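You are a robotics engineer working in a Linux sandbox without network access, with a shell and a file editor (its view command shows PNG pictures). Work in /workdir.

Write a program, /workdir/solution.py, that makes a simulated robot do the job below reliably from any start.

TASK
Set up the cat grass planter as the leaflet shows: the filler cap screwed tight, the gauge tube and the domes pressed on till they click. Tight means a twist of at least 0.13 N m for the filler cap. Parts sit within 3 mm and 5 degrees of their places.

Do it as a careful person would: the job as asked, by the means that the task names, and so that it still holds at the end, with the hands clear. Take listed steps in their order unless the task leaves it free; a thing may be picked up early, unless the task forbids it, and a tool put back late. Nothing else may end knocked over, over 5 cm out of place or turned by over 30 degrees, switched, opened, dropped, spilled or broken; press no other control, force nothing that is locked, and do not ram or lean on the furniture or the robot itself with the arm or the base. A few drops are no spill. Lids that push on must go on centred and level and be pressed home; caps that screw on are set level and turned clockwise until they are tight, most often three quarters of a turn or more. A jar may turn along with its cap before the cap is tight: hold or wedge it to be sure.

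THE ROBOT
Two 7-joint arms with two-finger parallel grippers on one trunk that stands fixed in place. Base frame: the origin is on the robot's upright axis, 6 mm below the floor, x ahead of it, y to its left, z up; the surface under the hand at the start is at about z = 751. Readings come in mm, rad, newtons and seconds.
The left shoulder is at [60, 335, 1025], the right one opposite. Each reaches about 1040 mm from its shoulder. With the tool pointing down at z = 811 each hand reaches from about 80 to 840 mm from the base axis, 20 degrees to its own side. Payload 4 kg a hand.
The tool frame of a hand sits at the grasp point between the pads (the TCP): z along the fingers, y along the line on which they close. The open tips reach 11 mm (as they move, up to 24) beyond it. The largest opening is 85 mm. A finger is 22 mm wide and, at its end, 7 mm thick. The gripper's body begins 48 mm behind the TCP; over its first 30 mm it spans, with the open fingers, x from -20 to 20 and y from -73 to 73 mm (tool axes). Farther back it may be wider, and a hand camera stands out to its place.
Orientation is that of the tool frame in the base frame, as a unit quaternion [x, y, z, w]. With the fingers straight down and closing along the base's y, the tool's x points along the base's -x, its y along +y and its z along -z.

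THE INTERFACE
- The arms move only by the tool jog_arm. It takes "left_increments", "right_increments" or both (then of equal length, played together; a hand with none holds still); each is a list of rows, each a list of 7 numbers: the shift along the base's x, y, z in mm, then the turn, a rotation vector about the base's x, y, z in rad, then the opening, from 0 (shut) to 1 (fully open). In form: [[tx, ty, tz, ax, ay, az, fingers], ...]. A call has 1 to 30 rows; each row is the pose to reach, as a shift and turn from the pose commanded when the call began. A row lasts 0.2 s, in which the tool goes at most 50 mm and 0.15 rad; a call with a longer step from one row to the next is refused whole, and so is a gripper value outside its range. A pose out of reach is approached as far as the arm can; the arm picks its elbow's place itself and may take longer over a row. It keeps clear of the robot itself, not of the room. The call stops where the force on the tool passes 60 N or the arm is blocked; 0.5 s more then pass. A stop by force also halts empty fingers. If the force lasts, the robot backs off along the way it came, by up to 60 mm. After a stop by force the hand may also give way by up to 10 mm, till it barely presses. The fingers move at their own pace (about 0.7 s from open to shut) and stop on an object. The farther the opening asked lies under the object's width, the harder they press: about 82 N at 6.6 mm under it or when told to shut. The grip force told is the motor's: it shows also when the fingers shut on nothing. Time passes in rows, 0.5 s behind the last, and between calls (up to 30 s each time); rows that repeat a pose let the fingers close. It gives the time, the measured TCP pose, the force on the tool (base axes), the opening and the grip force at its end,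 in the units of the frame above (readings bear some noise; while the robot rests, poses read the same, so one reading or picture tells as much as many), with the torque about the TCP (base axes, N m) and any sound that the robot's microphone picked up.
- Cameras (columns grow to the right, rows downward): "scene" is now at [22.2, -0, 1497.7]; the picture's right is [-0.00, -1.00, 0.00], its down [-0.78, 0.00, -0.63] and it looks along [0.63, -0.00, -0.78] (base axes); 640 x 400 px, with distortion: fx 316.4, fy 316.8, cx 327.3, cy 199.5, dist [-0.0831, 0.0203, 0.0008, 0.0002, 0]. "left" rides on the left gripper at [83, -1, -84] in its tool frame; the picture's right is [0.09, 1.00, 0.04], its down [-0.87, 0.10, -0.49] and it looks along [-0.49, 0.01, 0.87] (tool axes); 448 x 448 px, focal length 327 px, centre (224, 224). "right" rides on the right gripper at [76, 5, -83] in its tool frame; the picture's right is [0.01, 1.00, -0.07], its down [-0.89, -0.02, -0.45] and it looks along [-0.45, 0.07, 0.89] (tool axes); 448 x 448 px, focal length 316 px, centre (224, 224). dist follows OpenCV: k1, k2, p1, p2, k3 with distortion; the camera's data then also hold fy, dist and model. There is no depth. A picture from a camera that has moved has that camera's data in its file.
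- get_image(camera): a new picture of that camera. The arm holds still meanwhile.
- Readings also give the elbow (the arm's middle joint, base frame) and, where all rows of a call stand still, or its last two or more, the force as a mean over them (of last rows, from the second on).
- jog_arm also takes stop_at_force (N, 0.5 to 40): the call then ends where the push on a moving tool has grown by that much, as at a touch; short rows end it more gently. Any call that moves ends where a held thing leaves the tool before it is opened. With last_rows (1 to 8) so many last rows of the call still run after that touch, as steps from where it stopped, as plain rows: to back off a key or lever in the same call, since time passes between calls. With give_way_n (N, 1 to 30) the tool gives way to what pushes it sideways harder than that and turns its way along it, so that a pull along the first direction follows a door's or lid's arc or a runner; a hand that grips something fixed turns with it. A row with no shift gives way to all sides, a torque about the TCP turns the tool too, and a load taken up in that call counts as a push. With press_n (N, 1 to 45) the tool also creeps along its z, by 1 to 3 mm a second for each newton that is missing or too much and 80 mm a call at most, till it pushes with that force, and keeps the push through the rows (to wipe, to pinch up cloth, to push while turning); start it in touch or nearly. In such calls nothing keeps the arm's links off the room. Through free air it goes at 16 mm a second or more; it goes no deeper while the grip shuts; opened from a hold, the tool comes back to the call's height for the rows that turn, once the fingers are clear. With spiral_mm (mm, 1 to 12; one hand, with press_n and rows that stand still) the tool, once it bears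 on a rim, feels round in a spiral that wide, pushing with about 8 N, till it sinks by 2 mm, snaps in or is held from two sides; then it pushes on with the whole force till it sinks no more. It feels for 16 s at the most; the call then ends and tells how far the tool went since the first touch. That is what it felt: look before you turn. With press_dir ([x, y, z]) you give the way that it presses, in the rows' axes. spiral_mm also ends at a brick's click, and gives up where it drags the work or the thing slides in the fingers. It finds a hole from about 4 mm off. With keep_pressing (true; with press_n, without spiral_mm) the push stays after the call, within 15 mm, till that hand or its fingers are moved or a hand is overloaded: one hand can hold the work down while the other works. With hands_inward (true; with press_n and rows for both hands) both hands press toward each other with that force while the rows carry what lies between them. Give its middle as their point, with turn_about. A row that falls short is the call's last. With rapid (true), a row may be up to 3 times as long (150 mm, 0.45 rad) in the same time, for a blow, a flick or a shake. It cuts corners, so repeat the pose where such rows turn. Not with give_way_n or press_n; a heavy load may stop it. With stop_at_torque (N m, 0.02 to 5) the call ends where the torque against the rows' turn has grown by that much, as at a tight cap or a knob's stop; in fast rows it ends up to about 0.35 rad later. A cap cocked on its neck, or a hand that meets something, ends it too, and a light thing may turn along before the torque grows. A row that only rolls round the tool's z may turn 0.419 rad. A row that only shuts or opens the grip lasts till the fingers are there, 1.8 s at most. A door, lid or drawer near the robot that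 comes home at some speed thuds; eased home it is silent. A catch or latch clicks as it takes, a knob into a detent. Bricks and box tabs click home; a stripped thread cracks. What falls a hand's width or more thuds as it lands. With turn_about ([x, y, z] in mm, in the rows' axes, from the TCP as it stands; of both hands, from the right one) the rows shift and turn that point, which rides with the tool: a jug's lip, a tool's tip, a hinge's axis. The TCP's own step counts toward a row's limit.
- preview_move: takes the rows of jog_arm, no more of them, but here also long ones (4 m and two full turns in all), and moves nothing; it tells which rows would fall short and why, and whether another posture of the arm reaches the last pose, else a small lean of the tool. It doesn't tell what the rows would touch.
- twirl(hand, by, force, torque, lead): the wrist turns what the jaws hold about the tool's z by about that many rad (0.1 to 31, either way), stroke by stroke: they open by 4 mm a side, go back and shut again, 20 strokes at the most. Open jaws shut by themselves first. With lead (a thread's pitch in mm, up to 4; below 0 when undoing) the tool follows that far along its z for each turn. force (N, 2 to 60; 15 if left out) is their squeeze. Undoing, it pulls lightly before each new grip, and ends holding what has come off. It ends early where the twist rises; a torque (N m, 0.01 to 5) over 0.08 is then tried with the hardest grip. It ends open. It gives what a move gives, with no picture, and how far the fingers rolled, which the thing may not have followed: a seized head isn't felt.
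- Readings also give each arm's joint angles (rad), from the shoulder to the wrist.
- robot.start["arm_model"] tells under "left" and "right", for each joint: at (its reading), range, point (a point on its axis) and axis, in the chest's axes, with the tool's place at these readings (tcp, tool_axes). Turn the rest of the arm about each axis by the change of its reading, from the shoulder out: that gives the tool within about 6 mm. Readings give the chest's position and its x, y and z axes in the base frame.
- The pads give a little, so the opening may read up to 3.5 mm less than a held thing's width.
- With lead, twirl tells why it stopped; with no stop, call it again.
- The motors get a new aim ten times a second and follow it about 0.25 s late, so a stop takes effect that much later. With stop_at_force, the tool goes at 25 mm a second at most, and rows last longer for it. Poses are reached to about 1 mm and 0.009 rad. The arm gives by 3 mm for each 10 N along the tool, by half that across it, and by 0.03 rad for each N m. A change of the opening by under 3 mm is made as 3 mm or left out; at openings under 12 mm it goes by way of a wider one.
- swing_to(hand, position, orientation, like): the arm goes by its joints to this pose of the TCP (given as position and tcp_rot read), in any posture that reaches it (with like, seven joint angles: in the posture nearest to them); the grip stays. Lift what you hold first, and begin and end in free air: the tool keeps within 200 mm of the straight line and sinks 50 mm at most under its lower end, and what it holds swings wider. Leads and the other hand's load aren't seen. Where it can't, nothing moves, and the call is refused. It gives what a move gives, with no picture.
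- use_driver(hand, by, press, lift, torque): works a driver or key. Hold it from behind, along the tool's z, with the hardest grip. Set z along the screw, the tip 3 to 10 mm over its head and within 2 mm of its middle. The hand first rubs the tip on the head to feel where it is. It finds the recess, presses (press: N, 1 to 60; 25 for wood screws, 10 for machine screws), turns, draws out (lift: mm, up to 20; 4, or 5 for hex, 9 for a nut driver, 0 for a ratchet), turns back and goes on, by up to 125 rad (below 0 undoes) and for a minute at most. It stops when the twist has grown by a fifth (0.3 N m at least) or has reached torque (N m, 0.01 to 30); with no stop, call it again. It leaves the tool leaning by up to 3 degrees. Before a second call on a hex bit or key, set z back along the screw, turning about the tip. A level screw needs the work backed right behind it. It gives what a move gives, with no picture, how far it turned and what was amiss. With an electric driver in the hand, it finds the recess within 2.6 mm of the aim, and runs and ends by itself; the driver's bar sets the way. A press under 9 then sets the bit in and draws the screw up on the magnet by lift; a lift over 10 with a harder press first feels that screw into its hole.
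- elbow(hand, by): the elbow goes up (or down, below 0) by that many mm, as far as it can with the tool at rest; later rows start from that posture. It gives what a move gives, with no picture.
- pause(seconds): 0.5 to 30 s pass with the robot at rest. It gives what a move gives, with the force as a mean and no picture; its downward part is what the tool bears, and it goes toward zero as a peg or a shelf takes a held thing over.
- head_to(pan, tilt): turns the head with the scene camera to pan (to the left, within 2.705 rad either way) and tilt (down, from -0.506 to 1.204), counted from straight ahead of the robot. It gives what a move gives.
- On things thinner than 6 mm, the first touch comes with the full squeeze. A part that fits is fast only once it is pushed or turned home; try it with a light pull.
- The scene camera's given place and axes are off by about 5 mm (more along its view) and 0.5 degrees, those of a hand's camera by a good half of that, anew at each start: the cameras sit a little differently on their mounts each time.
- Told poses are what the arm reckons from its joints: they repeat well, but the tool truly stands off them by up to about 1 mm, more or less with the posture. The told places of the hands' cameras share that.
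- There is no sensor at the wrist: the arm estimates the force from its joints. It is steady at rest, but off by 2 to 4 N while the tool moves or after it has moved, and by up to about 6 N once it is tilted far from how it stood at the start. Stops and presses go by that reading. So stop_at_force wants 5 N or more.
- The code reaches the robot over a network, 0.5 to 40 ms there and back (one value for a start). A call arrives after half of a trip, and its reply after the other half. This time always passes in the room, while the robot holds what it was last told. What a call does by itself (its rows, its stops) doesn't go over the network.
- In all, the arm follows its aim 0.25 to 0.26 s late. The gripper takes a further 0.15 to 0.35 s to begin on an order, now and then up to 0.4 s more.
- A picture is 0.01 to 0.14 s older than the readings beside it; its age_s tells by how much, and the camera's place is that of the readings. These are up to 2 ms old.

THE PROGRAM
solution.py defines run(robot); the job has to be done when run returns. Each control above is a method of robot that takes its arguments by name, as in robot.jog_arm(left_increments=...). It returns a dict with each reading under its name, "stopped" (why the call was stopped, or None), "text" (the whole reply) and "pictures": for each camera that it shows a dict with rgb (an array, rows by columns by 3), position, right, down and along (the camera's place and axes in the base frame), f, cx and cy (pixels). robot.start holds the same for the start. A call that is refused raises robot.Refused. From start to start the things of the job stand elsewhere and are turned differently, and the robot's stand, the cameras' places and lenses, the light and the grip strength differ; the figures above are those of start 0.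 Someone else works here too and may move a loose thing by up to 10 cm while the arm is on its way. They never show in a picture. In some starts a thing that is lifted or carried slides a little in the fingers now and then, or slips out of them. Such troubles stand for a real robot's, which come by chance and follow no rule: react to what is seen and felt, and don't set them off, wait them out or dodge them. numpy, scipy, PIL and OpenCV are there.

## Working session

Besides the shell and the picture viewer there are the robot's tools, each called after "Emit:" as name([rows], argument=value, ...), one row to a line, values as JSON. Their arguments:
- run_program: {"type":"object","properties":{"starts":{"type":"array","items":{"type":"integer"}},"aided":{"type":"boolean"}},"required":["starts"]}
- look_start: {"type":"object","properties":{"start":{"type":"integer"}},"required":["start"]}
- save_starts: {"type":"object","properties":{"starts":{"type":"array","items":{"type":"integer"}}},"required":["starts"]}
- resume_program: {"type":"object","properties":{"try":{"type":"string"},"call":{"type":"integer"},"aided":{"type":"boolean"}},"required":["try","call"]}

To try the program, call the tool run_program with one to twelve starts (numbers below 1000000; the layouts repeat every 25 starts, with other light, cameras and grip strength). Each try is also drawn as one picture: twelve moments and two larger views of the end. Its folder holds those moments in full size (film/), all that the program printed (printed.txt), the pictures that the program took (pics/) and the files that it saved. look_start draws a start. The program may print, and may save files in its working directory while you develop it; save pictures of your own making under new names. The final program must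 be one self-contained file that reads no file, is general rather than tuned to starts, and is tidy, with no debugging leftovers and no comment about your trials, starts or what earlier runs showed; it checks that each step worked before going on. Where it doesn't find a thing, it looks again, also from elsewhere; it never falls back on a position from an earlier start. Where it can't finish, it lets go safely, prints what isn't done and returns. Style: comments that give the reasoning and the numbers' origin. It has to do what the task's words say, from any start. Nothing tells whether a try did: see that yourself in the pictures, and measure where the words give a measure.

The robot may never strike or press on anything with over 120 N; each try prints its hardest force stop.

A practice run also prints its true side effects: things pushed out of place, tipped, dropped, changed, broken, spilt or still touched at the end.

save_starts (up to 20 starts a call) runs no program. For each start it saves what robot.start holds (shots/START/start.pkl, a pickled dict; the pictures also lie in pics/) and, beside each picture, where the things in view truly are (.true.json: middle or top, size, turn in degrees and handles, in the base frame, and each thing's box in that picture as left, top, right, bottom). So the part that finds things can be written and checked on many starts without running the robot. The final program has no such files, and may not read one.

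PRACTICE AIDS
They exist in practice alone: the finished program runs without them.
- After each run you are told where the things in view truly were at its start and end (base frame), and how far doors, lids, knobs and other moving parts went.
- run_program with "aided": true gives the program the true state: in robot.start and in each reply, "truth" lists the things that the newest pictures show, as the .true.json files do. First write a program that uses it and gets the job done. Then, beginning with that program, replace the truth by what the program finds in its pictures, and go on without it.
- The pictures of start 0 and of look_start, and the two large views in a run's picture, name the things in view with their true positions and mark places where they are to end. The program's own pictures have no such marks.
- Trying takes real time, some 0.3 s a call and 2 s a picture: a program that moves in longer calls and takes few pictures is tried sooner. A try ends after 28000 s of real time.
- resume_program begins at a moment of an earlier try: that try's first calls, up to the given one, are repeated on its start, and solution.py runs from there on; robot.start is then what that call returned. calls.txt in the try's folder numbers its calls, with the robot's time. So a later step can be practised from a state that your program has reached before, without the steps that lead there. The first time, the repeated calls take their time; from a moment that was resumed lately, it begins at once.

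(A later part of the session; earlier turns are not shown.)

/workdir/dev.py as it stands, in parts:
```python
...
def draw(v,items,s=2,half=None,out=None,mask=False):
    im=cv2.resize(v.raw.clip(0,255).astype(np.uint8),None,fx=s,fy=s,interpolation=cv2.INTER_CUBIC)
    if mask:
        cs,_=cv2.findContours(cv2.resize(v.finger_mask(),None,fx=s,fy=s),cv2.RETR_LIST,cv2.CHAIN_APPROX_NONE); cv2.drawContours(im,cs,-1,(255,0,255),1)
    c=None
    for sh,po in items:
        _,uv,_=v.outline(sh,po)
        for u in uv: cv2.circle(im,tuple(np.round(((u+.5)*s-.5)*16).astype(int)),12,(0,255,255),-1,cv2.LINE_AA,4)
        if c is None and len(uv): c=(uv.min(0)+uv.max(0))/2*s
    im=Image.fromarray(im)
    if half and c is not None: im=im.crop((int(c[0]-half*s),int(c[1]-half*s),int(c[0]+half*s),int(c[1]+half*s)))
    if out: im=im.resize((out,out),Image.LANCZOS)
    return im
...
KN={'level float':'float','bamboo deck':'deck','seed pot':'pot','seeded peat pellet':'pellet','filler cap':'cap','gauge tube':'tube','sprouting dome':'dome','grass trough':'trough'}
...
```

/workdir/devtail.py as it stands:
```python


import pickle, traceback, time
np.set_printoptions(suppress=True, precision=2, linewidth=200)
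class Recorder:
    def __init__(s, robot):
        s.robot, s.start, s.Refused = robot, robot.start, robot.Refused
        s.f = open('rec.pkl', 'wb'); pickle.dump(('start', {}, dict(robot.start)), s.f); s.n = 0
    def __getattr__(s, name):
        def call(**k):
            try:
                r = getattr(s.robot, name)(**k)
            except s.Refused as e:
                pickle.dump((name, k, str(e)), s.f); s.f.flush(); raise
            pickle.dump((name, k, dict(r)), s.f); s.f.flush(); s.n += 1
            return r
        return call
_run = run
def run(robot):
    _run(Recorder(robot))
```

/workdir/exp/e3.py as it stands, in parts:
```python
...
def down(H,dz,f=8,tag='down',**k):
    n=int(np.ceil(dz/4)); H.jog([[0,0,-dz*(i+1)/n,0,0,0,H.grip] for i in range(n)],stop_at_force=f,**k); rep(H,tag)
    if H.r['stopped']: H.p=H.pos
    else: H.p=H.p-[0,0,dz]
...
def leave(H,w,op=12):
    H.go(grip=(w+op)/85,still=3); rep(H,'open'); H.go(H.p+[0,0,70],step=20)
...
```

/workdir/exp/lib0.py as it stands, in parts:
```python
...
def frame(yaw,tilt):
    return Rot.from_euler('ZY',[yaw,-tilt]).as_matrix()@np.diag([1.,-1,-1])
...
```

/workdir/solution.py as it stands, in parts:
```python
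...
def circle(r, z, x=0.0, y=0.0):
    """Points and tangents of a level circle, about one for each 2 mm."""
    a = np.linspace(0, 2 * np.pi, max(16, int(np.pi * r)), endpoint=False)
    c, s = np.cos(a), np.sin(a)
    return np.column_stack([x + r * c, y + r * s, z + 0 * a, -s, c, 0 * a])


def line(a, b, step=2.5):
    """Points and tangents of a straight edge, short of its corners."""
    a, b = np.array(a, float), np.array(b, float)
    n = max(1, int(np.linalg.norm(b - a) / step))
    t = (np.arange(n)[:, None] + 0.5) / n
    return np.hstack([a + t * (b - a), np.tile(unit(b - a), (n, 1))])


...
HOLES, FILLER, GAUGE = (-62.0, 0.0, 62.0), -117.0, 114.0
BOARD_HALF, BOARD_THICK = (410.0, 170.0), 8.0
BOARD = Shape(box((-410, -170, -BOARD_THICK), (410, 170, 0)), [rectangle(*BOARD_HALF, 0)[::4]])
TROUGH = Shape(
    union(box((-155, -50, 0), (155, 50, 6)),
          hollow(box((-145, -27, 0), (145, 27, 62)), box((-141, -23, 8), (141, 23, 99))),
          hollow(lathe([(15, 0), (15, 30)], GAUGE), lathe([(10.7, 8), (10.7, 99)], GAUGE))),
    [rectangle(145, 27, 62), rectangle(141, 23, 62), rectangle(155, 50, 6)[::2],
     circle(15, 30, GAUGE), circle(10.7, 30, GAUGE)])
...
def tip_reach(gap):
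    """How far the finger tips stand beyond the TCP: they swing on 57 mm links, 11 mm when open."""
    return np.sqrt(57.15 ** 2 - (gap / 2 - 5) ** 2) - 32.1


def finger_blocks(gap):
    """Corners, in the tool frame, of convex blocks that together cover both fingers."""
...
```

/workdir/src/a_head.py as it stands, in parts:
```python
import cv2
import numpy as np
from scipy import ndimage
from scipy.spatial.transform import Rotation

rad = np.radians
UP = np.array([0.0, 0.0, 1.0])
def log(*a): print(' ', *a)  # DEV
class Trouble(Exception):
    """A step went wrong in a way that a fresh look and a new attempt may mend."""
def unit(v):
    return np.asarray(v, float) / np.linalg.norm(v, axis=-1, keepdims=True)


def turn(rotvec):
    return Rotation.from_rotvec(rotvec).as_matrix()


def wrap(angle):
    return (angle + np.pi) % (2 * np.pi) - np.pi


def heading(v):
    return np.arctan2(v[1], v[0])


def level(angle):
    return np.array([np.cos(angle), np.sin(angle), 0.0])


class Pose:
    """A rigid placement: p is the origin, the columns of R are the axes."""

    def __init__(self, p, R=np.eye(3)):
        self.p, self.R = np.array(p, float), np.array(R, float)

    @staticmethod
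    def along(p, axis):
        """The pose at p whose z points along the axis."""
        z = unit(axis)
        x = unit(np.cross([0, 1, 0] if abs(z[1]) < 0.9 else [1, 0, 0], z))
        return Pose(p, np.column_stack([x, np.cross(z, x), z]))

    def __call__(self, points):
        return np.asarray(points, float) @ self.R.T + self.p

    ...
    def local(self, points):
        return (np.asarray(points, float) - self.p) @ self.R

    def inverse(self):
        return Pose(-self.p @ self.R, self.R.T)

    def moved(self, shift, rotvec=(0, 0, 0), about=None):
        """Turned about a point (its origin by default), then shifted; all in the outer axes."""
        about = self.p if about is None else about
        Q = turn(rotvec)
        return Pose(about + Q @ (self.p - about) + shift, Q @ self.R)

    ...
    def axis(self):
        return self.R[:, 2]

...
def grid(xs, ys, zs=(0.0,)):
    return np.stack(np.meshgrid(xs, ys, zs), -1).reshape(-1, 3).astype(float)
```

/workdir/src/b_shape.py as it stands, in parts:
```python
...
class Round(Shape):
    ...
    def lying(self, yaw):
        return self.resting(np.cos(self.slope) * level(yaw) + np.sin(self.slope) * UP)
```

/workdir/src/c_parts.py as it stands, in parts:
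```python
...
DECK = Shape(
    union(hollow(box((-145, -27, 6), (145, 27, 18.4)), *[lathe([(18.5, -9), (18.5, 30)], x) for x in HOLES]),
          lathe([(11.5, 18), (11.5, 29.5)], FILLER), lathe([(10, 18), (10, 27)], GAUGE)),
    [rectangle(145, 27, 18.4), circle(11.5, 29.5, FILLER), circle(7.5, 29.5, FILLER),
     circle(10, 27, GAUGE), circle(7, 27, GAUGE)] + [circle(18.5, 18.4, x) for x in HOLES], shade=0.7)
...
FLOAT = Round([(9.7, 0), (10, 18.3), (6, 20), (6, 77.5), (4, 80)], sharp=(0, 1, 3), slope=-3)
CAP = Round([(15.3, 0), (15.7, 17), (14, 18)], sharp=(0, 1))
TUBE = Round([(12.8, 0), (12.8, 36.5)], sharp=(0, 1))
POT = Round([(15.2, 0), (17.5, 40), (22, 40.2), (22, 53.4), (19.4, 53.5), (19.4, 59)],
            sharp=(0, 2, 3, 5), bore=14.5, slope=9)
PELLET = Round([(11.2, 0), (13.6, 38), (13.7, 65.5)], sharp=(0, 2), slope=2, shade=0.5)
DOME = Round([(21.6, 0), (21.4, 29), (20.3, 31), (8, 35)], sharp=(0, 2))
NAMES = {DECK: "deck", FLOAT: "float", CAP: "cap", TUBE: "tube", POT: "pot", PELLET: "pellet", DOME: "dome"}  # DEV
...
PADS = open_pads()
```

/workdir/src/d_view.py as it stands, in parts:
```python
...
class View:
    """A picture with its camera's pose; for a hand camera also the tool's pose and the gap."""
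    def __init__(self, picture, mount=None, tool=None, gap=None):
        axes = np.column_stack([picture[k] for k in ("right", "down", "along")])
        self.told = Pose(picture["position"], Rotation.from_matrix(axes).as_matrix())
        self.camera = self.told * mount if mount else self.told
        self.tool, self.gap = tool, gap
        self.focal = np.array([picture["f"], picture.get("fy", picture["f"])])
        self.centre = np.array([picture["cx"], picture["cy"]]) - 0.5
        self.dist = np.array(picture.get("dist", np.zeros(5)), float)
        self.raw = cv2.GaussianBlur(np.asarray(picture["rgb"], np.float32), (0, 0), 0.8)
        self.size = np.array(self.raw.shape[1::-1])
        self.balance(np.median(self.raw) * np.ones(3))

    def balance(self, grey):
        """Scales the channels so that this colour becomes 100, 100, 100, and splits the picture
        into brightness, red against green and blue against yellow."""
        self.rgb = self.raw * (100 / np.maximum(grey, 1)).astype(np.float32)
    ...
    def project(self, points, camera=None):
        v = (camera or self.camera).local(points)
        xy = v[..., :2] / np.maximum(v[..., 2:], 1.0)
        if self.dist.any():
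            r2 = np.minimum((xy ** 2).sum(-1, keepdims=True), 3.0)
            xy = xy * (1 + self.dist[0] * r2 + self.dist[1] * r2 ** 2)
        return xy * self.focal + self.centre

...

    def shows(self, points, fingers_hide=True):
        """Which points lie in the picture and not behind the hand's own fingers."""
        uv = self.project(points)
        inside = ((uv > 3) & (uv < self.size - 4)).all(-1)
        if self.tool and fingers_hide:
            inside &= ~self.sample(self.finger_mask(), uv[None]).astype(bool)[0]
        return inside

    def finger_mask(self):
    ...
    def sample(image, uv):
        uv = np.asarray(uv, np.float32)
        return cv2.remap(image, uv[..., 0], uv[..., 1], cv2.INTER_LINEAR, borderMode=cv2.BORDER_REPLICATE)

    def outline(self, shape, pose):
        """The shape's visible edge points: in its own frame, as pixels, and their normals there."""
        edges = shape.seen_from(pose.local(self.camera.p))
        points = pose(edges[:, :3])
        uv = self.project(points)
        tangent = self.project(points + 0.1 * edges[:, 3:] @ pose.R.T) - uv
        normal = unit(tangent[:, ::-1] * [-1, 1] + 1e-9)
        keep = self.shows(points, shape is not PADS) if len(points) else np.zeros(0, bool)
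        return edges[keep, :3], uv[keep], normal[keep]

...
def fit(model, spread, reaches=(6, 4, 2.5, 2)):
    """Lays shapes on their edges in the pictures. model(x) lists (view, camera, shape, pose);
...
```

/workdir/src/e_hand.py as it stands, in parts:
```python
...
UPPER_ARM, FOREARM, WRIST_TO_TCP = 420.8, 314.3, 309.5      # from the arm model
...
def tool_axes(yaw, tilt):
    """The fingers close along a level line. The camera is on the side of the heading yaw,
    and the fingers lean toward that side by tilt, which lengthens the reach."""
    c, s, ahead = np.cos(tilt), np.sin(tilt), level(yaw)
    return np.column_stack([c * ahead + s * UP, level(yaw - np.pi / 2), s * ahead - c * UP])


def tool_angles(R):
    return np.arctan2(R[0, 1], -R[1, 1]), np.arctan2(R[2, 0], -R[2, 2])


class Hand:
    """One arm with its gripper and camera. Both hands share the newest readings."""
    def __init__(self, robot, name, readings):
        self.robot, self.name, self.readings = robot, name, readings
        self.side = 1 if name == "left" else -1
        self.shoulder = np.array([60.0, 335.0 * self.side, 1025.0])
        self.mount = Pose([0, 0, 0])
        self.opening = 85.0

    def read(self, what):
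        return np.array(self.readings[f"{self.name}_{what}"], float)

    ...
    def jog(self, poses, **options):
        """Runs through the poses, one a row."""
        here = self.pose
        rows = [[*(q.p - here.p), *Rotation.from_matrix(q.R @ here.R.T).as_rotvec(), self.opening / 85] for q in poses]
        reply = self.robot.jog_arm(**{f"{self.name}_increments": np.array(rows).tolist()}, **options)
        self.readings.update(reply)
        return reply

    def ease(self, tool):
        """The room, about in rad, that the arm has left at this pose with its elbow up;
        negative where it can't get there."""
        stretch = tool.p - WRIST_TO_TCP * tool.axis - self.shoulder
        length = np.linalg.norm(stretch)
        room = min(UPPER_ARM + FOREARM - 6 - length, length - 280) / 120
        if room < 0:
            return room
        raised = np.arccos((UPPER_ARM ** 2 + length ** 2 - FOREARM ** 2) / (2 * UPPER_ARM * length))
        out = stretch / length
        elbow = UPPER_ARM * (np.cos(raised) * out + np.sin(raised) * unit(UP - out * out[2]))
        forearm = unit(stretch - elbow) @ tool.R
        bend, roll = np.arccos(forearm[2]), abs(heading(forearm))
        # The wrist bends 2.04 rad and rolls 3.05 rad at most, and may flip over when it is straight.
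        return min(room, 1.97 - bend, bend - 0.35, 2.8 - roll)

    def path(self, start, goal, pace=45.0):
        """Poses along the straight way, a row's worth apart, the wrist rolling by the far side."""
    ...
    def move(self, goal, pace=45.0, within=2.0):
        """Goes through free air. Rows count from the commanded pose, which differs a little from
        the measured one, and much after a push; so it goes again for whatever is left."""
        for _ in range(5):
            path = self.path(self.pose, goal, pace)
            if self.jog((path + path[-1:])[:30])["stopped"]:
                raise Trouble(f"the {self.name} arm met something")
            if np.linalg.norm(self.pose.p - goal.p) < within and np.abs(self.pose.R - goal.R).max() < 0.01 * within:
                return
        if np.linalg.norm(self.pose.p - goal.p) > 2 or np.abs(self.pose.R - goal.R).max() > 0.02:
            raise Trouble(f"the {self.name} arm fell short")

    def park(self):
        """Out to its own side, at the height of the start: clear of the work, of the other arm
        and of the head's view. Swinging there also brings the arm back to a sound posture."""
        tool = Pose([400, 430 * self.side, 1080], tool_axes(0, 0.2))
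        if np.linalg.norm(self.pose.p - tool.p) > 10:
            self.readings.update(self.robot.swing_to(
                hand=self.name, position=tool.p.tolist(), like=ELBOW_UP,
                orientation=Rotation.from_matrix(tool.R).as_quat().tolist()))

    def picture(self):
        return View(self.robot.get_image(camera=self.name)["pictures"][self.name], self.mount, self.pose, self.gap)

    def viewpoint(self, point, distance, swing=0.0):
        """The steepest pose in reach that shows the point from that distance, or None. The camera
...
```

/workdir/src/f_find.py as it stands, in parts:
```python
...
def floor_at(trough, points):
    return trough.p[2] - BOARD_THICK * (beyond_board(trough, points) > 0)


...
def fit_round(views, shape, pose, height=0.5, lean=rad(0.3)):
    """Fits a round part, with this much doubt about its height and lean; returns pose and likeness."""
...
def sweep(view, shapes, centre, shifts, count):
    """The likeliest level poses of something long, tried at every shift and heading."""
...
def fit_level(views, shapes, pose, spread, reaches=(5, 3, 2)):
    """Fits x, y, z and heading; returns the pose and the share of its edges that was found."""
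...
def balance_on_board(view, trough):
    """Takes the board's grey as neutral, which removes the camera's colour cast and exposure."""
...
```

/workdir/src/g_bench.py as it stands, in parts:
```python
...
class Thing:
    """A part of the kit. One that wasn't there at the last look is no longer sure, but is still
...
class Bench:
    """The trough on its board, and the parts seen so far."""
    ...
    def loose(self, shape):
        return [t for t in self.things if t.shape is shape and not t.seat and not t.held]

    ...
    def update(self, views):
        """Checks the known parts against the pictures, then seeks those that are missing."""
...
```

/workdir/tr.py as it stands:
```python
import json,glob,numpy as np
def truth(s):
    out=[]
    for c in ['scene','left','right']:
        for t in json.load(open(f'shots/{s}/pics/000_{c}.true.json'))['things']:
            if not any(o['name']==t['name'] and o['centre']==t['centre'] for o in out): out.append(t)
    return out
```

```bash
cd /workdir && python3 - <<'EOF'
s=open('/workdir/src/e_hand.py').read()
s=s.replace('''        self.opening = 85.0

''','''        self.opening = 85.0
        self.heard = ""

''',1)
s=s.replace('''        self.readings.update(reply)
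        return reply
''','''        self.readings.update(reply)
        self.heard += str(reply.get("heard") or "")
        if reply["stopped"] or reply.get("heard"): log("   reply:", reply["stopped"], reply.get("heard"))
        return reply["stopped"]
''')
s=s.replace('''            if self.jog((path + path[-1:])[:30])["stopped"]:
                raise Trouble(f"the {self.name} arm met something")
''','''            stopped = self.jog((path + path[-1:])[:30])
            if stopped:
                raise Trouble(stopped)
''')
s=s.replace('''        stretch = tool.p - WRIST_TO_TCP * tool.axis - self.shoulder
        length = np.linalg.norm(stretch)
        room = min(UPPER_ARM + FOREARM - 6 - length, length - 280) / 120
''','''        wrist = tool.p - WRIST_TO_TCP * tool.axis
        stretch = wrist - self.shoulder
        length = np.linalg.norm(stretch)
        room = min(UPPER_ARM + FOREARM - 6 - length, length - 280, wrist[0] - 240) / 120
''')
s=s.replace('''    def park(self):''','''    def lower(self, depth, force=8.0):
        """Goes straight down, slowly, by that much or until it touches; tells whether it touched."""
        steps = np.linspace(0, depth, int(np.clip(depth / 4, 2, 29)) + 1)[1:]
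        stopped = self.jog([self.pose.moved(-UP * d) for d in [*steps, depth]], stop_at_force=force)
        return stopped

    def grip(self, opening):
        self.opening = float(np.clip(opening, 0, 85))
        self.jog([self.pose] * 3)

    def park(self):''')
open('/workdir/src/e_hand.py','w').write(s)

s=open('/workdir/src/d_view.py').read()
a=s.index('    def shows('); b=s.index('    @staticmethod\n    def sample')
s=s[:a]+'''    def shows(self, points, hidden_too=False):
        """Which points lie in the picture, and not behind the fingers or whatever else is covered."""
        uv = self.project(points)
        inside = ((uv > 3) & (uv < self.size - 4)).all(-1)
        return inside if hidden_too else inside & (self.sample(self.covered, uv[None])[0] == 0)

    def cover(self, points):
        """Sets aside the part of the picture that these points span, with a margin."""
        hull = cv2.convexHull(np.round(self.project(points)).astype(np.int32))
        cv2.fillConvexPoly(self.covered, hull, 1)
        cv2.polylines(self.covered, [hull], True, 1, 7)

'''+s[b:]
s=s.replace("shape is not PADS","shape is PADS")
s=s.replace('''        self.tool, self.gap = tool, gap
''','''        self.tool = tool
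''')
s=s.replace('''        self.balance(np.median(self.raw) * np.ones(3))
''','''        self.balance(np.median(self.raw) * np.ones(3))
        self.covered = np.zeros(self.raw.shape[:2], np.uint8)
        for corners in finger_blocks(gap) if tool else ():
            self.cover(tool(corners))
''')
open('/workdir/src/d_view.py','w').write(s)
s=open('/workdir/dev.py').read().replace("v.finger_mask()","v.covered"); open('/workdir/dev.py','w').write(s)
s=open('/workdir/src/a_head.py').read()
s=s.replace("import cv2\n","from collections import namedtuple\nfrom functools import lru_cache\n\nimport cv2\n").replace("from scipy import ndimage\n","")
open('/workdir/src/a_head.py','w').write(s)
EOF
cat > src/h_plan.py <<'EOF'


# ---------------------------------------------------------------- choosing a hand and a grasp

# height: where the pads bear on the part. lowest: how far down on it their corners may come and still
# clear its seat. width: what the gap reads on it. squeeze: how much less is asked, at about 13 N
# for each mm after the first; least for the peat, which is soft.
Grip = namedtuple("Grip", "height lowest width squeeze")
GRIPS = {FLOAT: Grip(70, 60, 12.0, 3.2), DECK: Grip(14, 7.5, 54.0, 5.5), CAP: Grip(11, 3, 31.5, 3.8),
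         TUBE: Grip(25, 12, 25.7, 3.2), POT: Grip(49, 42, 43.7, 3.2), PELLET: Grip(61, 55.5, 27.0, 2.7),
         DOME: Grip(20, 8, 43.8, 3.2)}
PAD_DEPTH = 6.0             # from the finger tips to the point that bears on the part
YAWS = rad(np.arange(-180, 180, 15))

Plan = namedtuple("Plan", "cost hand pick opening target place")


@lru_cache(maxsize=None)
def hand_skin(gap):
    """Points all over the fingers, the gripper's body, its plug and its camera, in the tool frame."""
    points = [grid((-20, 0, 20), np.linspace(-60, 60, 9), (-50, -78)),
              grid((-57, -45, -33), (-20, 0, 20), (-90, -110, -130)),
              grid(np.linspace(40, 100, 6), (-14, 0, 14), (-87, -106, -125))]
    points += [circle(45, z)[::8, :3] for z in (-85, -115, -150, -190)]
    for corners, step in zip(finger_blocks(gap), (4, 9, 12, 12) * 2):
        outline = corners[::2]
        rim = np.vstack([outline] + [line(a, b, step)[:, :3] for a, b in zip(outline, np.roll(outline, 1, 0))])
        points += [rim * (across, 1, 1) for across in np.linspace(-1, 1, 5 if step < 5 else 3)]
    return np.vstack(points)


def corner_drop(tilt):
    """How far a tilted finger's lowest corner is below the point that bears."""
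    return PAD_DEPTH * np.cos(tilt) + 10 * abs(np.sin(tilt))


def tool_at(point, yaw, tilt, gap):
    """The tool's pose when its pads bear at the point."""
    R = tool_axes(yaw, tilt)
    return Pose(point - (tip_reach(gap) - PAD_DEPTH) * R[:, 2], R)


def tool_for(hold, target, yaw):
    """The tool's pose, with this yaw, that brings a part to the target; hold is the part's pose in the tool."""
    tilt = wrap(np.arctan2(hold.axis[0], -hold.axis[2]) - np.arctan2(target.axis @ level(yaw), target.axis[2]))
    R = tool_axes(yaw, tilt)
    return Pose(target.p - R @ hold.p, R)


def yaws_for(shape, hold, target):
    """The yaws with which a part can be put there: any at all for a round one that is to stand."""
    if shape is DECK:
        return [heading(target.R[:, 0]) - heading(tool_for(hold, target, 0).R @ hold.R[:, 0])]
    return YAWS if target.lean < 0.1 else heading(target.axis) + np.array([0, np.pi])


class Planner:
    """Weighs the ways to take a part and to put it somewhere by the room that they leave."""

    def __init__(self, bench):
        self.bench = bench
        self.failed = []        # hands and poses at which a move came to grief

    def above(self, tool, thing=None, hold=None):
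        """The tool's pose raised so that the hand and its load pass 20 mm over everything."""
        points = hand_skin(30.0) if thing is None else np.vstack([hand_skin(30.0), hold(thing.shape.edges[:, :3]), hold.p])
        return tool.moved(UP * max(self.bench.top() + 20 - tool(points)[:, 2].min(), 15))

    def strain(self, hand, *tools):
        """A cost that grows as the arm nears its limits or twists its wrist."""
        ease = min(hand.ease(tool) for tool in tools)
        if ease < 0:
            return np.inf
        again = sum(hand is h and np.linalg.norm((t.p - tools[0].p)[:2]) < 30 and np.abs(t.R - tools[0].R).max() < 0.3
                    for h, t in self.failed)
        twist = abs(wrap(tool_angles(tools[0].R)[0] - heading(tools[0].p - hand.shoulder)))
        return 8 * max(0.35 - ease, 0) + 0.3 * twist + 4 * again

    def crowding(self, tool, gap, ignore, fixtures=True):
        """A cost that grows as the hand, coming straight down to the pose, nears other things."""
        skin = tool(hand_skin(round(gap)))
        clearance = self.bench.clearance(np.vstack([skin + UP * rise for rise in (0, 10, 25, 50)]), ignore, fixtures)
        # The fingers may come close to the board, but not the body or the camera.
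        body = skin[hand_skin(round(gap))[:, 2] < -45]
        if clearance < 0.5 or body[:, 2].min() < self.bench.trough.p[2] + 8:
            return np.inf
        # What stands beside and behind the board hasn't been looked at, so the hand keeps away from there.
        x, y, z = self.bench.trough.local(body).T
        outside = max(np.abs(x[z < 170]).max(initial=0) - BOARD_HALF[0] - 70, 3 * (y.max() - BOARD_HALF[1]), 0)
        return max(10 - clearance, 0) ** 2 / 15 + outside / 20

    def grasps(self, thing, lean):
        """Lists of poses in which to take the thing; within a list it sits alike in the hand.
        lean is how it is to lean when it is put down."""
        shape, pose, grip = thing.shape, thing.pose, GRIPS[thing.shape]

        def grasp(yaw, tilt, along=0.0, final_tilt=None):
            height = max(grip.height, grip.lowest + corner_drop(tilt if final_tilt is None else final_tilt))
            if pose.lean > rad(50):
                height = shape.height * (0.65 if pose.lean < rad(130) else 0.35) if shape is not POT else 47
            point = pose([along, 0, height])
            point[2] = max(point[2], floor_at(self.bench.trough, point + 14 * unit(self.bench.trough.p - point)) + 1.5 + corner_drop(tilt))
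            return tool_at(point, yaw, tilt, grip.width)

        if shape is DECK:
            return [[grasp(heading(pose.R[:, 0]) + side, tilt, along)] for side in (0, np.pi)
                    for tilt in rad([0, 15, 30, 45]) for along in (0, -31, 31)]
        if np.sin(pose.lean) < 0.07:
            tilts = [0, 10, 20, 30, 40] if pose.lean < 1 else [-45, -30, 30, 45, 55]
            return [[grasp(yaw, tilt) for yaw in YAWS] for tilt in rad(tilts)]
        # The fingers close across a leaning or lying part, so that a swing of the wrist rights it.
        return [[grasp(heading(pose.axis) + side, tilt)] for side in (0, np.pi) for tilt in rad(np.arange(-45, 61, 7.5))]

    def best(self, hands, thing, targets, seat=None):
        """The cheapest way to bring the thing to one of the targets, each a pose and a cost; or None."""
        plans, width = [], GRIPS[thing.shape].width
        for hand in hands:
            for family in self.grasps(thing, targets[0][0].lean):
                picks = []
                for tool in family:
                    strain = self.strain(hand, tool, self.above(tool, thing, tool.inverse() * thing.pose))
                    if strain < np.inf:
                        picks.append((strain, tool))
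                cost, pick, opening = np.inf, None, None
                for strain, tool in sorted(picks, key=lambda p: p[0]):
                    for spare, extra in (16, 0), (10, 1), (6, 3):
                        if strain + extra < cost:
                            total = strain + extra + self.crowding(tool, width + spare, [thing])
                            if total < cost:
                                cost, pick, opening = total, tool, width + spare
                if pick:
                    hold = pick.inverse() * thing.pose
                    more, target, place = self.placing(hand, thing, hold, pick, targets, seat)
                    off_middle = np.linalg.norm(thing.pose.local(pick(UP * 15))[:2]) / 30
                    plans.append(Plan(cost + more + off_middle, hand, pick, opening, target, place))
        return min((plan for plan in plans if plan.cost < np.inf), key=lambda plan: plan.cost, default=None)

    def placing(self, hand, thing, hold, start, targets, seat):
        """The cost, target and tool pose of the best way to put down a thing that is held."""
        options = []
        for target, extra in targets:
            for yaw in yaws_for(thing.shape, hold, target):
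                tool = tool_for(hold, target, yaw)
                tilt = tool_angles(tool.R)[1]
                if rad(-48) < tilt < rad(62):
                    strain = self.strain(hand, tool, self.above(tool, thing, hold))
                    options.append((strain + extra + 1.5 * abs(tilt - rad(15)), target, tool))
        best = (np.inf, None, None)
        ignore = [thing] + [t for t in self.bench.things if seat and t.seat and (t.shape is DECK or t.seat.x == seat.x)]
        for cost, target, tool in sorted(options, key=lambda option: option[0]):
            if cost < best[0]:
                cost += self.crowding(tool, GRIPS[thing.shape].width + 9, ignore, fixtures=not seat)
            if cost < best[0]:
                way = hand.path(self.above(start, thing, hold), self.above(tool, thing, hold))
                if min(hand.ease(pose) for pose in way) > -0.03:
                    best = (cost, target, tool)
        return best

    def free_spots(self, thing, near):
        """Places on the board with room all round, as near as may be to a point; each with a cost."""
        spots = self.bench.trough(grid(np.arange(-360, 361, 30), np.arange(-120, 121, 30)))
        room = np.array([self.bench.clearance(spot + grid([0], [0], [5, 20, 45]), [thing]) for spot in spots])
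        cost = np.linalg.norm(spots - near, axis=1) / 100 + np.maximum(thing.shape.radius + 45 - room, 0) / 8
        return [(spots[i], cost[i]) for i in np.argsort(cost) if room[i] > thing.shape.radius + 20][:16]
EOF
cat > src/i_job.py <<'EOF'


# ---------------------------------------------------------------- the job

# x is the place along the trough, z the height of the part's underside over the board once it is
# set in, and entry how much higher it may first meet something on its way down.
Seat = namedtuple("Seat", "name shape x z entry")
POT_HUES = {"yellow pot": 52, "green pot": 120, "orange pot": 27}       # from the filler to the gauge
STEPS = ([Seat("float", FLOAT, GAUGE, 8.0, 22), Seat("deck", DECK, 0.0, 55.6, 27),
          Seat("filler cap", CAP, FILLER, 80.0, 6), Seat("gauge tube", TUBE, GAUGE, 75.0, 14)] +
         [Seat(name, POT, x, 34.3, 40) for name, x in zip(POT_HUES, HOLES)] +
         [Seat(f"pellet in the {name}", PELLET, x, 38.3, 55) for name, x in zip(POT_HUES, HOLES)] +
         [Seat(f"dome on the {name}", DOME, x, 88.3, 17) for name, x in zip(POT_HUES, HOLES)])
BOARD_Z = 755.0             # a first guess only: the table is at about 751, give or take 10


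class Job:
    def __init__(self, robot):
        self.robot = robot
        readings = dict(robot.start)
        self.hands = [Hand(robot, name, readings) for name in ("left", "right")]
        self.troughs = {}       # where each hand's camera finds the trough
        self.bench = self.planner = None

    # ---- looking

    def look(self, hand):
        view = hand.picture()
        balance_on_board(view, self.bench.trough)
        return view

    def view_of(self, hand, point, distance, swing=0.0):
        """Goes to look at a point in the trough's frame; None if the hand can't."""
        for share in 1.0, 0.6, 0.0:
            tool = hand.viewpoint(self.bench.trough(point), distance, swing * share)
            if tool:
                self.travel(hand, tool, opening=85.0)
                return self.look(hand)
        return None

    def find_trough(self):
        view = View(self.robot.get_image(camera="scene")["pictures"]["scene"])
        centre = np.array([680, 0, BOARD_Z])
        shifts = grid(np.arange(-300, 301, 8), np.arange(-520, 521, 8))
        white = view.sample(cv2.blur(view.rgb.min(-1), (15, 15)), view.project(centre + shifts + UP * 40)[None])[0]
        guesses = sweep(view, [TROUGH, BOARD], centre, shifts[white > np.median(white)], 6)
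        pose, quality = max((fit_level([view], [TROUGH, BOARD], guess, [10, 10, 6, rad(3)], (4, 3, 2)) for guess in guesses),
                            key=lambda f: f[1])
        log("trough", pose.p, quality)
        return pose

    def calibrate(self, hand, views):
        """Finds how the camera truly sits, from the pads and from the trough seen from several sides."""
        shifts = grid(*[np.arange(-7, 7.1, 0.7)] * 2, np.arange(-13.5, 14, 1.5))
        mount = Pose(shifts[sum(view.score(PADS, view.tool, -shifts @ view.told.R.T) for view in views).argmax()])
        for view in views:
            view.camera = view.told * mount
        shifts, trough = grid(*[np.arange(-26, 27, 2)] * 2, (-8, 0, 8)), self.bench.trough
        turns = [trough.moved(0, UP * yaw) for yaw in rad([-2, -1, 0, 1, 2])]
        score = np.array([sum(view.score(TROUGH, pose, shifts, 1.5) for view in views[-3:]) for pose in turns])
        a, i = np.unravel_index(score.argmax(), score.shape)
        trough = turns[a].moved(shifts[i])

        def model(x):
            sits, pose = mount.moved(x[:3], x[3:6]), trough.moved(x[6:9], UP * x[9])
            return [(view, view.told * sits, *seen) for view in views for seen in ((PADS, view.tool), (TROUGH, pose))]
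        x, found = fit(model, [2, 2, 2] + [rad(0.35)] * 3 + [4, 4, 6, rad(1)], (7, 5, 4, 2.5, 2))
        hand.mount, self.troughs[hand] = mount.moved(x[:3], x[3:6]), trough.moved(x[6:9], UP * x[9])
        for view in views:
            view.camera = view.told * hand.mount
        log("calibrated", hand.name, hand.mount.p, np.degrees(x[3:6]), self.troughs[hand].p, np.round(found, 2))

    def set_up(self):
        for hand in self.hands:
            hand.park()
        self.bench = Bench(self.find_trough())
        self.planner = Planner(self.bench)
        wide = []
        for hand in self.hands:
            s = -hand.side
            views = [self.view_of(hand, *spot) for spot in (
                ((s * 380, -60, 20), 380), ((s * 230, -60, 20), 380), ((s * 40, -55, 30), 380),
                ((s * 100, 0, 50), 240, rad(60)), ((s * 100, 0, 50), 240, rad(-60)))]
            self.calibrate(hand, [view for view in views if view])
            self.bench.trough = self.troughs[hand]
            wide += [view for view in views[2::-1] if view]
        self.bench.update(wide)

    def search(self, seat):
        """Looks all over the board and round it, first where the part was last, until it shows."""
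        last = [self.bench.trough.local(t.middle) * (1, 1, 0) for t in self.bench.loose(seat.shape) if not t.sure]
        spots = [(spot, 300, 0) for spot in last] + [(spot, 340, rad(70)) for spot in last]
        rest = grid((-480, -300, -100, 100, 300, 480), (-80, 130))
        spots += [(spot, 380, 0) for spot in sorted(rest, key=lambda s: np.linalg.norm(s - last[0]) if last else s[1])]
        for spot in spots:
            hands = sorted(self.hands, key=lambda hand: np.linalg.norm(self.bench.trough(spot[0]) - hand.shoulder))
            view = self.view_of(hands[0], *spot)
            if view:
                self.bench.update([view])
            if self.suited(seat):
                return
        raise Trouble("it is nowhere to be seen")

    def suited(self, seat):
        things = [t for t in self.bench.loose(seat.shape) if t.sure]
        if seat.shape is POT:
            things = [t for t in things if min(POT_HUES, key=lambda name: abs(POT_HUES[name] - t.hue)) == seat.name]
        return things

    def seat_pose(self, hand, seat, view=None):
        """Where a part belongs. With a picture, what bears the part is measured afresh, so that
        the arm's own small error in this posture drops out."""
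        deck = next((t for t in self.bench.things if t.shape is DECK and t.seat), None)
        shape, base = (DECK, deck.pose) if deck else (TROUGH, self.troughs[hand])
        if view:
            for thing in self.bench.things:
                if thing is not deck and (thing.seat or thing.held):
                    view.cover(thing.pose(thing.shape.edges[:, :3]))
            pose, found = fit_level([view], [shape], base, [1.5, 1.5, 0.4, rad(0.3)], (5, 3, 2))
            log("base", pose.p - base.p, f"{np.degrees(wrap(heading(pose.R[:, 0]) - heading(base.R[:, 0]))):.2f} q {found:.2f}")
            base = pose if found > 0.4 else base
        return Pose([*base([seat.x, 0, 0])[:2], self.troughs[hand].p[2] + seat.z], base.R)

    def measure_hold(self, view, thing, hold):
        """How the part sits in the fingers now. It can only shift and turn in the plane of the pads."""
        pads = UP * (tip_reach(GRIPS[thing.shape].width) - PAD_DEPTH)
        fits = []
        for spread, reaches in ([1.2, 0.6, rad(0.5)], (6, 4, 2.5)), ([5, 5, rad(8)], (14, 9, 6, 4, 2.5)):
            def model(x):
                return [(view, view.camera, thing.shape, view.tool * hold.moved([x[0], 0, x[1]], [0, x[2], 0], pads))]
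            x, (found,) = fit(model, spread, reaches)
            fits.append((hold.moved([x[0], 0, x[1]], [0, x[2], 0], pads), found))
            log("hold", x[:2], f"{np.degrees(x[2]):.1f} q {found:.2f}")
        return fits[1][0] if fits[1][1] > fits[0][1] + 0.15 else fits[0][0]

    # ---- handling

    def travel(self, hand, goal, thing=None, hold=None, opening=None):
        """Goes up clear of everything and across to the goal, which is itself clear."""
        for other in self.hands:
            if other is not hand:
                self.retire(other)
        self.rise(hand, thing, hold)
        hand.opening = hand.opening if opening is None else opening
        try:
            hand.move(goal, pace=30 if thing else 45)
        except Trouble:
            self.planner.failed.append((hand, goal))
            raise

    def rise(self, hand, thing=None, hold=None):
        clear = self.planner.above(hand.pose.moved(-UP * 500), thing, hold)
        if hand.pose.p[2] < clear.p[2] - 5:
            hand.move(Pose(clear.p, tool_axes(*tool_angles(clear.R))), pace=20)

    def retire(self, hand):
        self.rise(hand)
        hand.park()

    def choose(self, seat, things, hands):
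        """The thing to take and the plan for it, and whether that leads straight to the seat.
        If not, it leads to a free spot, where the thing then stands, or lies more handily."""
        direct = [(self.planner.best(hands, t, [(self.seat_pose(hands[0], seat), 0)], seat), t) for t in things if t.pose.lean < 0.07]
        direct = [(plan, t) for plan, t in direct if plan]
        if direct:
            return *min(direct, key=lambda d: d[0].cost), True
        for thing in sorted(things, key=lambda t: t.pose.lean):
            spots = self.planner.free_spots(thing, self.bench.trough([seat.x, -105, 0]))
            plan = self.planner.best(hands, thing, [(Pose(spot), cost) for spot, cost in spots])
            if not plan and thing.pose.lean > 1:
                # A part is easiest to stand up when its top points toward the robot.
                plan = self.planner.best(hands, thing, [(thing.shape.lying(np.pi + off).moved(spot), cost + 2 * abs(off))
                                                        for spot, cost in spots[:6] for off in YAWS[::2]])
            if plan:
                return plan, thing, False
        return None, None, False

    def fetch(self, seat):
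        """Takes a part for the seat, upright, after whatever turning over it needs."""
        for _ in range(10):
            if not self.suited(seat):
                self.search(seat)
            plan, thing, _ = self.choose(seat, self.suited(seat), self.hands)
            if not plan:
                raise Trouble("no hand can get at it")
            hand, was = plan.hand, thing.pose
            self.travel(hand, self.planner.above(plan.pick), opening=min(plan.opening + 20, 85))
            self.bench.update([self.look(hand)])
            log("looked", thing.sure, thing.pose.p - was.p)
            if not thing.sure or np.linalg.norm(thing.pose.p - was.p) > 6:
                continue
            plan, _, direct = self.choose(seat, [thing], [hand])
            if not plan:
                continue
            log("plan", hand.name, f"{plan.cost:.1f}", direct, np.degrees(tool_angles(plan.pick.R)), plan.opening, np.degrees(tool_angles(plan.place.R)), "at", thing.middle, f"lean {np.degrees(thing.pose.lean):.0f}")
            hold = self.take(plan, thing)
            if direct:
                return plan, thing, hold
            self.set_down(plan, thing, hold)
        raise Trouble("it doesn't come to stand where a hand can take it")

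    def take(self, plan, thing):
        hand, grip = plan.hand, GRIPS[thing.shape]
        hand.opening = plan.opening
        hand.move(self.planner.above(plan.pick), within=0.6)
        if abs(hand.gap - plan.opening) > 2:
            hand.grip(plan.opening)
        if hand.lower(hand.pose.p[2] - plan.pick.p[2]) and hand.pose.p[2] > plan.pick.p[2] + 2.5:
            self.planner.failed.append((hand, plan.pick))
            raise Trouble("the fingers met something on their way down")
        log("down", hand.pose.p - plan.pick.p)
        hand.grip(grip.width - grip.squeeze)
        log("grip", hand.gap, hand.read("gripper_force"))
        if hand.read("gripper_force") < 4:
            raise Trouble("the fingers closed on nothing")
        # The pads centre the part between them and square it up.
        hold = hand.pose.inverse() * thing.pose
        hold = hold.moved(0, np.cross(hold.axis, unit(hold.axis * (1, 0, 1))), UP * 15)
        if thing.shape is DECK:
            hold = hold.moved(0, np.cross(hold.R[:, 0], unit(hold.R[:, 0] * (1, 0, 1))), UP * 15)
        thing.held = True
        return hold.moved(-hold.p * (0, 1, 0))

    def carry(self, plan, thing, hold):
        """Brings the part over its target and sees how it sits in the fingers."""
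        self.travel(plan.hand, self.planner.above(plan.place, thing, hold), thing, hold)
        view = self.look(plan.hand)
        hold = self.measure_hold(view, thing, hold)
        thing.pose = view.tool * hold
        return view, hold

    def let_go(self, hand, thing, pose):
        hand.grip(hand.gap + 9)
        thing.held, thing.pose = False, pose
        self.rise(hand)

    def set_down(self, plan, thing, hold):
        _, hold = self.carry(plan, thing, hold)
        tool = tool_for(hold, plan.target, tool_angles(plan.place.R)[0])
        plan.hand.move(tool.moved(UP * 25), pace=15)
        plan.hand.lower(25 + 12, force=6)
        log("set down", plan.hand.pose.p - tool.p)
        self.let_go(plan.hand, thing, plan.target)

    def insert(self, plan, thing, hold, seat):
        hand = plan.hand
        view, hold = self.carry(plan, thing, hold)
        target = self.seat_pose(hand, seat, view)
        yaw = tool_angles(plan.place.R)[0]
        tool = tool_for(hold, target, min(yaws_for(thing.shape, hold, target), key=lambda y: abs(wrap(y - yaw))))
        hand.heard = ""
        hand.move(tool.moved(UP * (seat.entry + 8)), pace=15, within=0.35)
        hand.lower(seat.entry + 8 + 14)
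        log("inserted", hand.pose.p - tool.p, hand.read("contact_force"))
        if hand.pose.p[2] - tool.p[2] > 2.7:
            hand.jog([hand.pose] * 3, press_n=12, press_dir=[0, 0, -1], spiral_mm=4)
            log("spiral", hand.pose.p - tool.p)
        thing.seat = seat
        self.let_go(hand, thing, target)
        view = self.look(hand)
        if thing.shape is DECK:
            pose, quality = fit_level([view], [DECK], target, [2, 2, 0.5, rad(0.5)])
        else:
            pose, quality = fit_round([view], thing.shape, target)
        log("checked", pose.p - target.p, f"q {quality:.2f}")
        thing.pose = pose

    # ---- fastening

    def screw(self, thing):
        grip = GRIPS[CAP]

        def tool(yaw, tilt, turned):
            sunk = min(3 * turned / (2 * np.pi), 6)
            return tool_at(thing.pose(UP * (max(grip.height, grip.lowest + corner_drop(tilt)) - sunk)), yaw, tilt, grip.width)
        options = []
        for hand in self.hands:
            for tilt in rad([0, 10, 20, 30, 40]):
                for half in rad([75, 60, 45, 30]):
                    yaws = heading(thing.pose.p - hand.shoulder) + np.linspace(half, -half, 5)
                    cost = self.planner.strain(hand, *[pose for yaw in yaws for pose in (tool(yaw, tilt, 0), self.planner.above(tool(yaw, tilt, 0)))])
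                    options.append((cost + 2 * tilt - 1.5 * half, hand, tilt, yaws[0], 2 * half))
        _, hand, tilt, first, stroke = min(options, key=lambda option: option[0])
        log("screw", hand.name, np.degrees([tilt, first, stroke]))
        self.travel(hand, self.planner.above(tool(first, tilt, 0)), opening=grip.width + 12)
        turned = 0.0
        for _ in range(int(8 * np.pi / stroke)):
            hand.move(tool(first, tilt, turned), pace=10, within=0.6)
            hand.grip(grip.width - grip.squeeze)
            before = hand.read("torque")[2]
            stopped = hand.jog([tool(first - a, tilt, turned + a) for a in np.linspace(0, stroke, int(stroke / 0.1) + 2)[1:]], stop_at_torque=0.3)
            turned += wrap(first - tool_angles(hand.pose.R)[0])
            log("stroke", f"{np.degrees(turned):.0f}", before, hand.read("torque"), hand.read("contact_force"), hand.gap, hand.read("gripper_force"))
            hand.grip(grip.width + 12)
            if stopped and turned > 11:
                break
        thing.pose = thing.pose.moved(-UP * 6)
        self.rise(hand)

    def press(self, thing):
        top = thing.pose(UP * thing.shape.height)
        options = []
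        for hand in self.hands:
            for tilt in rad([0, 10, 20, 30, 40]):
                R = tool_axes(heading(top - hand.shoulder), tilt)
                tool = Pose(top - R @ [-7.5 * (tilt > 0), 0, tip_reach(0)], R)
                parked = np.linalg.norm(hand.pose.p - top) > 200
                options.append((self.planner.strain(hand, tool, self.planner.above(tool)) + 3 * tilt + parked, hand, tool))
        _, hand, tool = min(options, key=lambda option: option[0])
        self.travel(hand, self.planner.above(tool), opening=0.0)
        hand.move(tool.moved(UP * 8), pace=10, within=0.6)
        hand.lower(8 + 14)
        touch = hand.pose.p
        way = unit(-UP - 0.13 * level(heading(top - hand.shoulder)))
        hand.jog([hand.pose] * 15, press_n=43, press_dir=way.tolist())
        log("pressed", hand.name, f"{np.degrees(tool_angles(tool.R)[1]):.0f}", touch - tool.p, hand.pose.p - tool.p, hand.read("contact_force"), hand.heard)
        hand.jog([hand.pose.moved(-way * d) for d in np.linspace(8, 48, 6)])
        self.rise(hand)

    def recover(self):
        for hand in self.hands:
            hand.grip(min(hand.gap + 9, 85))
            self.rise(hand)
        for thing in self.bench.things:
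            if thing.held:
                thing.held = thing.sure = False

    def install(self, seat):
        for _ in range(4):
            try:
                plan, thing, hold = self.fetch(seat)
                self.insert(plan, thing, hold, seat)
                if seat.shape is CAP:
                    self.screw(thing)
                elif seat.shape in (TUBE, DOME):
                    self.press(thing)
                return True
            except Trouble as trouble:
                print(f"{seat.name}: {trouble}")
                self.recover()
        return False


def run(robot):
    job = Job(robot)
    job.set_up()
    for seat in STEPS:
        log("==", seat.name, getattr(robot, "n", 0))
        if not job.install(seat):
            print("not done:", seat.name)
    for hand in job.hands:
        job.retire(hand)
EOF
cat > build.sh <<'EOF'
#!/bin/bash
cd /workdir; cat src/*.py $1 devtail.py > solution.py; python3 -m py_compile solution.py && wc -l solution.py
EOF
chmod +x build.sh; ./build.sh
cat > t10.py <<'EOF'
# plan all 25 layouts offline from truth
from dev import *
import dev,time
from tr import truth
SH=dict(float=FLOAT,cap=CAP,tube=TUBE,pot=POT,pellet=PELLET,dome=DOME,deck=DECK)
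class R: start={}
import sys
for s in map(int,sys.argv[1:]):
    TT=truth(s)+(truth(s+25) if s<15 else []); TR=[]
    for t in TT:
        if t['name'] in KN and not any(np.linalg.norm(np.subtract(o['centre'],t['centre'])[:2])<15 for o in TR): TR.append(dict(t,kind=KN[t['name']]))
    tt=[t for t in TR if t['kind']=='trough']
    T=Pose([*tt[0]['centre'][:2],tt[0]['foot_top_z'][0]],turn(UP*rad(tt[0]['yaw']))) if tt else Pose([706,-114,748],turn(UP*rad(-97)))
    J=Job(R); J.bench=B=Bench(T); J.planner=Planner(B); J.troughs={h:T for h in J.hands}; hues=[52,120,27]
    for t in TR:
        if t['kind']=='trough': continue
        sh=SH[t['kind']]; c=np.array(t['centre'])
        p=Pose([*c[:2],T.p[2]],turn(UP*rad(t['yaw']))) if t['tilt']<50 else sh.lying(np.random.rand()*7).moved([*c[:2],floor_at(T,c)])
        B.things.append(Thing(sh,p,hues.pop(0) if sh is POT else 0))
    o=[]; t0=time.time()
    for seat in STEPS:
        for k in range(5):
            if not J.suited(seat): o.append('?'); break
            plan,th,direct=J.choose(seat,J.suited(seat),J.hands)
            if not plan: o.append(NAMES[seat.shape]+':NONE'); break
            o.append(f"{NAMES[seat.shape][:3]}{'' if direct else '*'}:{plan.hand.name[0]}{np.degrees(tool_angles(plan.pick.R)[1]):.0f}/{plan.cost:.1f}")
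            th.pose=plan.target
            if direct: th.seat=seat; break
    print(s,*o,round(time.time()-t0),flush=True)
EOF
(python3 t10.py 0 2 4 6 8 10 12 14 16 18 20 22 24 > /tmp/a.txt 2>&1 &  python3 t10.py 1 3 5 7 9 11 13 15 17 19 21 23 > /tmp/b.txt 2>&1; wait); cat /tmp/a.txt /tmp/b.txt
```

```text
1331 solution.py
0 flo:r10/0.2 dec:r15/0.6 cap:l0/0.6 tub*:l53/3.8 tub:r0/0.4 pot:r20/0.3 pot:l10/0.3 pot:l20/0.7 pel:r20/0.4 pel:r20/0.4 pel:r10/0.6 dom:l10/0.3 dom:r10/0.4 dom:l20/0.7 3
2 flo:r10/0.2 dec:l15/1.9 cap:r20/0.3 tub*:r0/7.7 tub*:l-45/2.7 tub:r10/0.4 pot:l10/0.5 pot:l20/0.5 pot:l20/0.5 pel:l20/0.3 pel:r20/0.3 pel:r10/0.5 dom:r20/0.6 dom:l20/0.7 dom:l20/0.7 3
4 flo:l10/0.3 dec:l15/1.0 cap:l10/0.6 tube:NONE pot:l10/0.4 pot:l20/0.5 pot:l10/0.4 pel:l30/0.8 pel:r30/0.8 pel:r20/0.7 dom:l20/0.3 dom:l10/0.6 dom:l10/0.7 2
6 flo:r10/0.2 dec:r15/0.9 cap:l20/0.5 tub*:r-30/6.2 tub:r0/0.4 pot:r20/0.4 pot:l30/0.8 pot:l40/1.5 pel:r20/0.5 pel:r10/0.4 pel:r10/0.7 dom:r20/0.2 dom:r10/0.3 dom:l40/1.4 3
8 flo:l10/0.2 dec:l15/1.0 cap:l10/1.0 tub*:r7/3.4 tub*:r-45/2.6 tub:r20/0.5 pot:l10/0.6 pot:l0/0.6 pot:l10/0.5 pel:l20/0.6 pel:l30/0.8 pel:l30/0.9 dom:l0/0.7 dom:l20/0.9 dom:l30/0.9 3
10 flo:r10/0.4 dec:l15/0.9 cap:l10/0.7 tub*:r7/6.9 tub*:l-45/2.8 tub:r10/0.3 pot:l10/0.5 pot:l10/0.3 pot:l20/0.6 pel:l20/0.3 pel:r30/0.9 pel:r20/0.7 dom:l10/0.3 dom:r20/0.6 dom:l10/0.7 3
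12 flo:l10/0.2 dec:l0/1.1 cap:l10/0.5 tub:l10/0.2 pot:l0/0.6 pot:l10/0.3 pot:l0/0.5 pel:l10/0.4 pel:r40/1.9 pel:l30/1.2 dom:l10/0.3 dom:l10/0.3 dom:l0/0.5 2
14 flo:r20/0.4 dec:l30/1.6 cap:l10/0.5 tub*:r-45/1.9 tub:l20/0.4 pot:l10/0.3 pot:l20/0.4 pot:l20/0.6 pel:l20/0.3 pel:r30/0.8 pel:r30/0.9 dom:l20/0.3 dom:l20/0.5 dom:l20/0.8 2
16 flo:l20/0.4 dec:l30/1.3 cap:l10/0.2 tub:l20/0.3 pot:l10/0.5 pot:l20/0.5 pot:l20/0.5 pel:l30/0.8 pel:r30/0.7 pel:r30/0.9 dom:l20/0.4 dom:l20/0.8 dom:r20/0.8 2
18 flo:r10/0.3 dec:r15/1.8 cap:l20/0.5 tub*:r-45/4.2 tub:r0/0.4 pot:l20/0.7 pot:l30/0.9 pot:l30/0.9 pel:l20/0.3 pel:r10/0.2 pel:r10/0.7 dom:r20/0.2 dom:r20/0.6 dom:l30/0.9 2
20 flo:r10/0.2 dec:r15/0.9 cap:r20/0.4 tub*:r0/0.9 tub*:l-45/3.0 tub:r10/0.4 pot:r30/0.8 pot:l30/0.8 pot:l40/1.1 pel:r20/0.4 pel:r10/0.3 pel:r10/0.6 dom:r10/0.2 dom:r20/0.7 dom:l30/1.0 3
22 flo:l10/0.2 dec:l30/1.1 cap:l10/0.8 tub*:r-30/6.0 tub:l10/0.4 pot:l0/0.6 pot:l10/0.8 pot:l10/0.4 pel:l10/0.3 pel:l20/0.6 pel:l20/0.4 dom:l10/0.5 dom:r30/0.8 dom:l20/0.8 3
24 flo:l10/0.2 dec:l15/1.6 cap:l0/0.7 tub*:l-7/2.2 tub*:r-45/2.0 tub:l0/0.4 pot:l10/0.6 pot:l10/0.6 pot:l10/0.3 pel:l10/0.2 pel:l10/0.2 pel:l10/0.3 dom:l10/0.4 dom:l20/0.8 dom:r30/0.8 3
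1 flo:l20/0.3 dec:r15/1.1 cap:l10/0.5 tub*:r-30/9.0 tub:l20/0.4 pot:l20/0.6 pot:l20/0.5 pot:l20/0.6 pel:r30/0.9 pel:r20/0.4 pel:r10/0.5 dom:l20/0.4 dom:r20/0.6 dom:l20/0.7 2
3 flo:l20/0.6 dec:l30/2.2 cap:l20/0.5 tub*:r-45/3.1 tub:l20/0.4 pot:l20/0.5 pot:l40/1.1 pot:l20/0.6 pel:l20/0.5 pel:r40/1.4 pel:r30/1.9 dom:l10/0.2 dom:l20/0.5 dom:r30/1.1 3
5 flo:l20/0.4 dec:l15/1.0 cap:l10/0.6 tub*:r-30/5.3 tub:r20/0.4 pot:l10/0.4 pot:l10/0.3 pot:l20/0.6 pel:l20/0.5 pel:l30/0.8 pel:r30/0.8 dom:l20/0.3 dom:l10/0.5 dom:l10/0.7 2
7 flo:l20/0.4 dec:l30/1.2 cap:l10/0.4 tub*:r-38/11.4 tub:r20/0.4 pot:l10/0.5 pot:l20/0.4 pot:l20/0.6 pel:l20/0.4 pel:l30/1.0 pel:r30/1.2 dom:l10/0.3 dom:l10/0.7 dom:r30/0.9 2
9 flo:r20/0.2 dec:l15/1.0 cap:l0/0.6 tub*:r-45/1.9 tub:r20/0.5 pot:l10/0.5 pot:l10/0.4 pot:l10/0.3 pel:l20/0.4 pel:r30/0.8 pel:r30/0.9 dom:l10/0.2 dom:l10/0.6 dom:l30/0.8 2
Traceback (most recent call last):
  File "/workdir/t10.py", line 24, in <module>
    plan,th,direct=J.choose(seat,J.suited(seat),J.hands)
                   ~~~~~~~~^^^^^^^^^^^^^^^^^^^^^^^^^^^^^
  File "<string>", line 1128, in choose
  File "<string>", line 913, in best
IndexError: list index out of range
```

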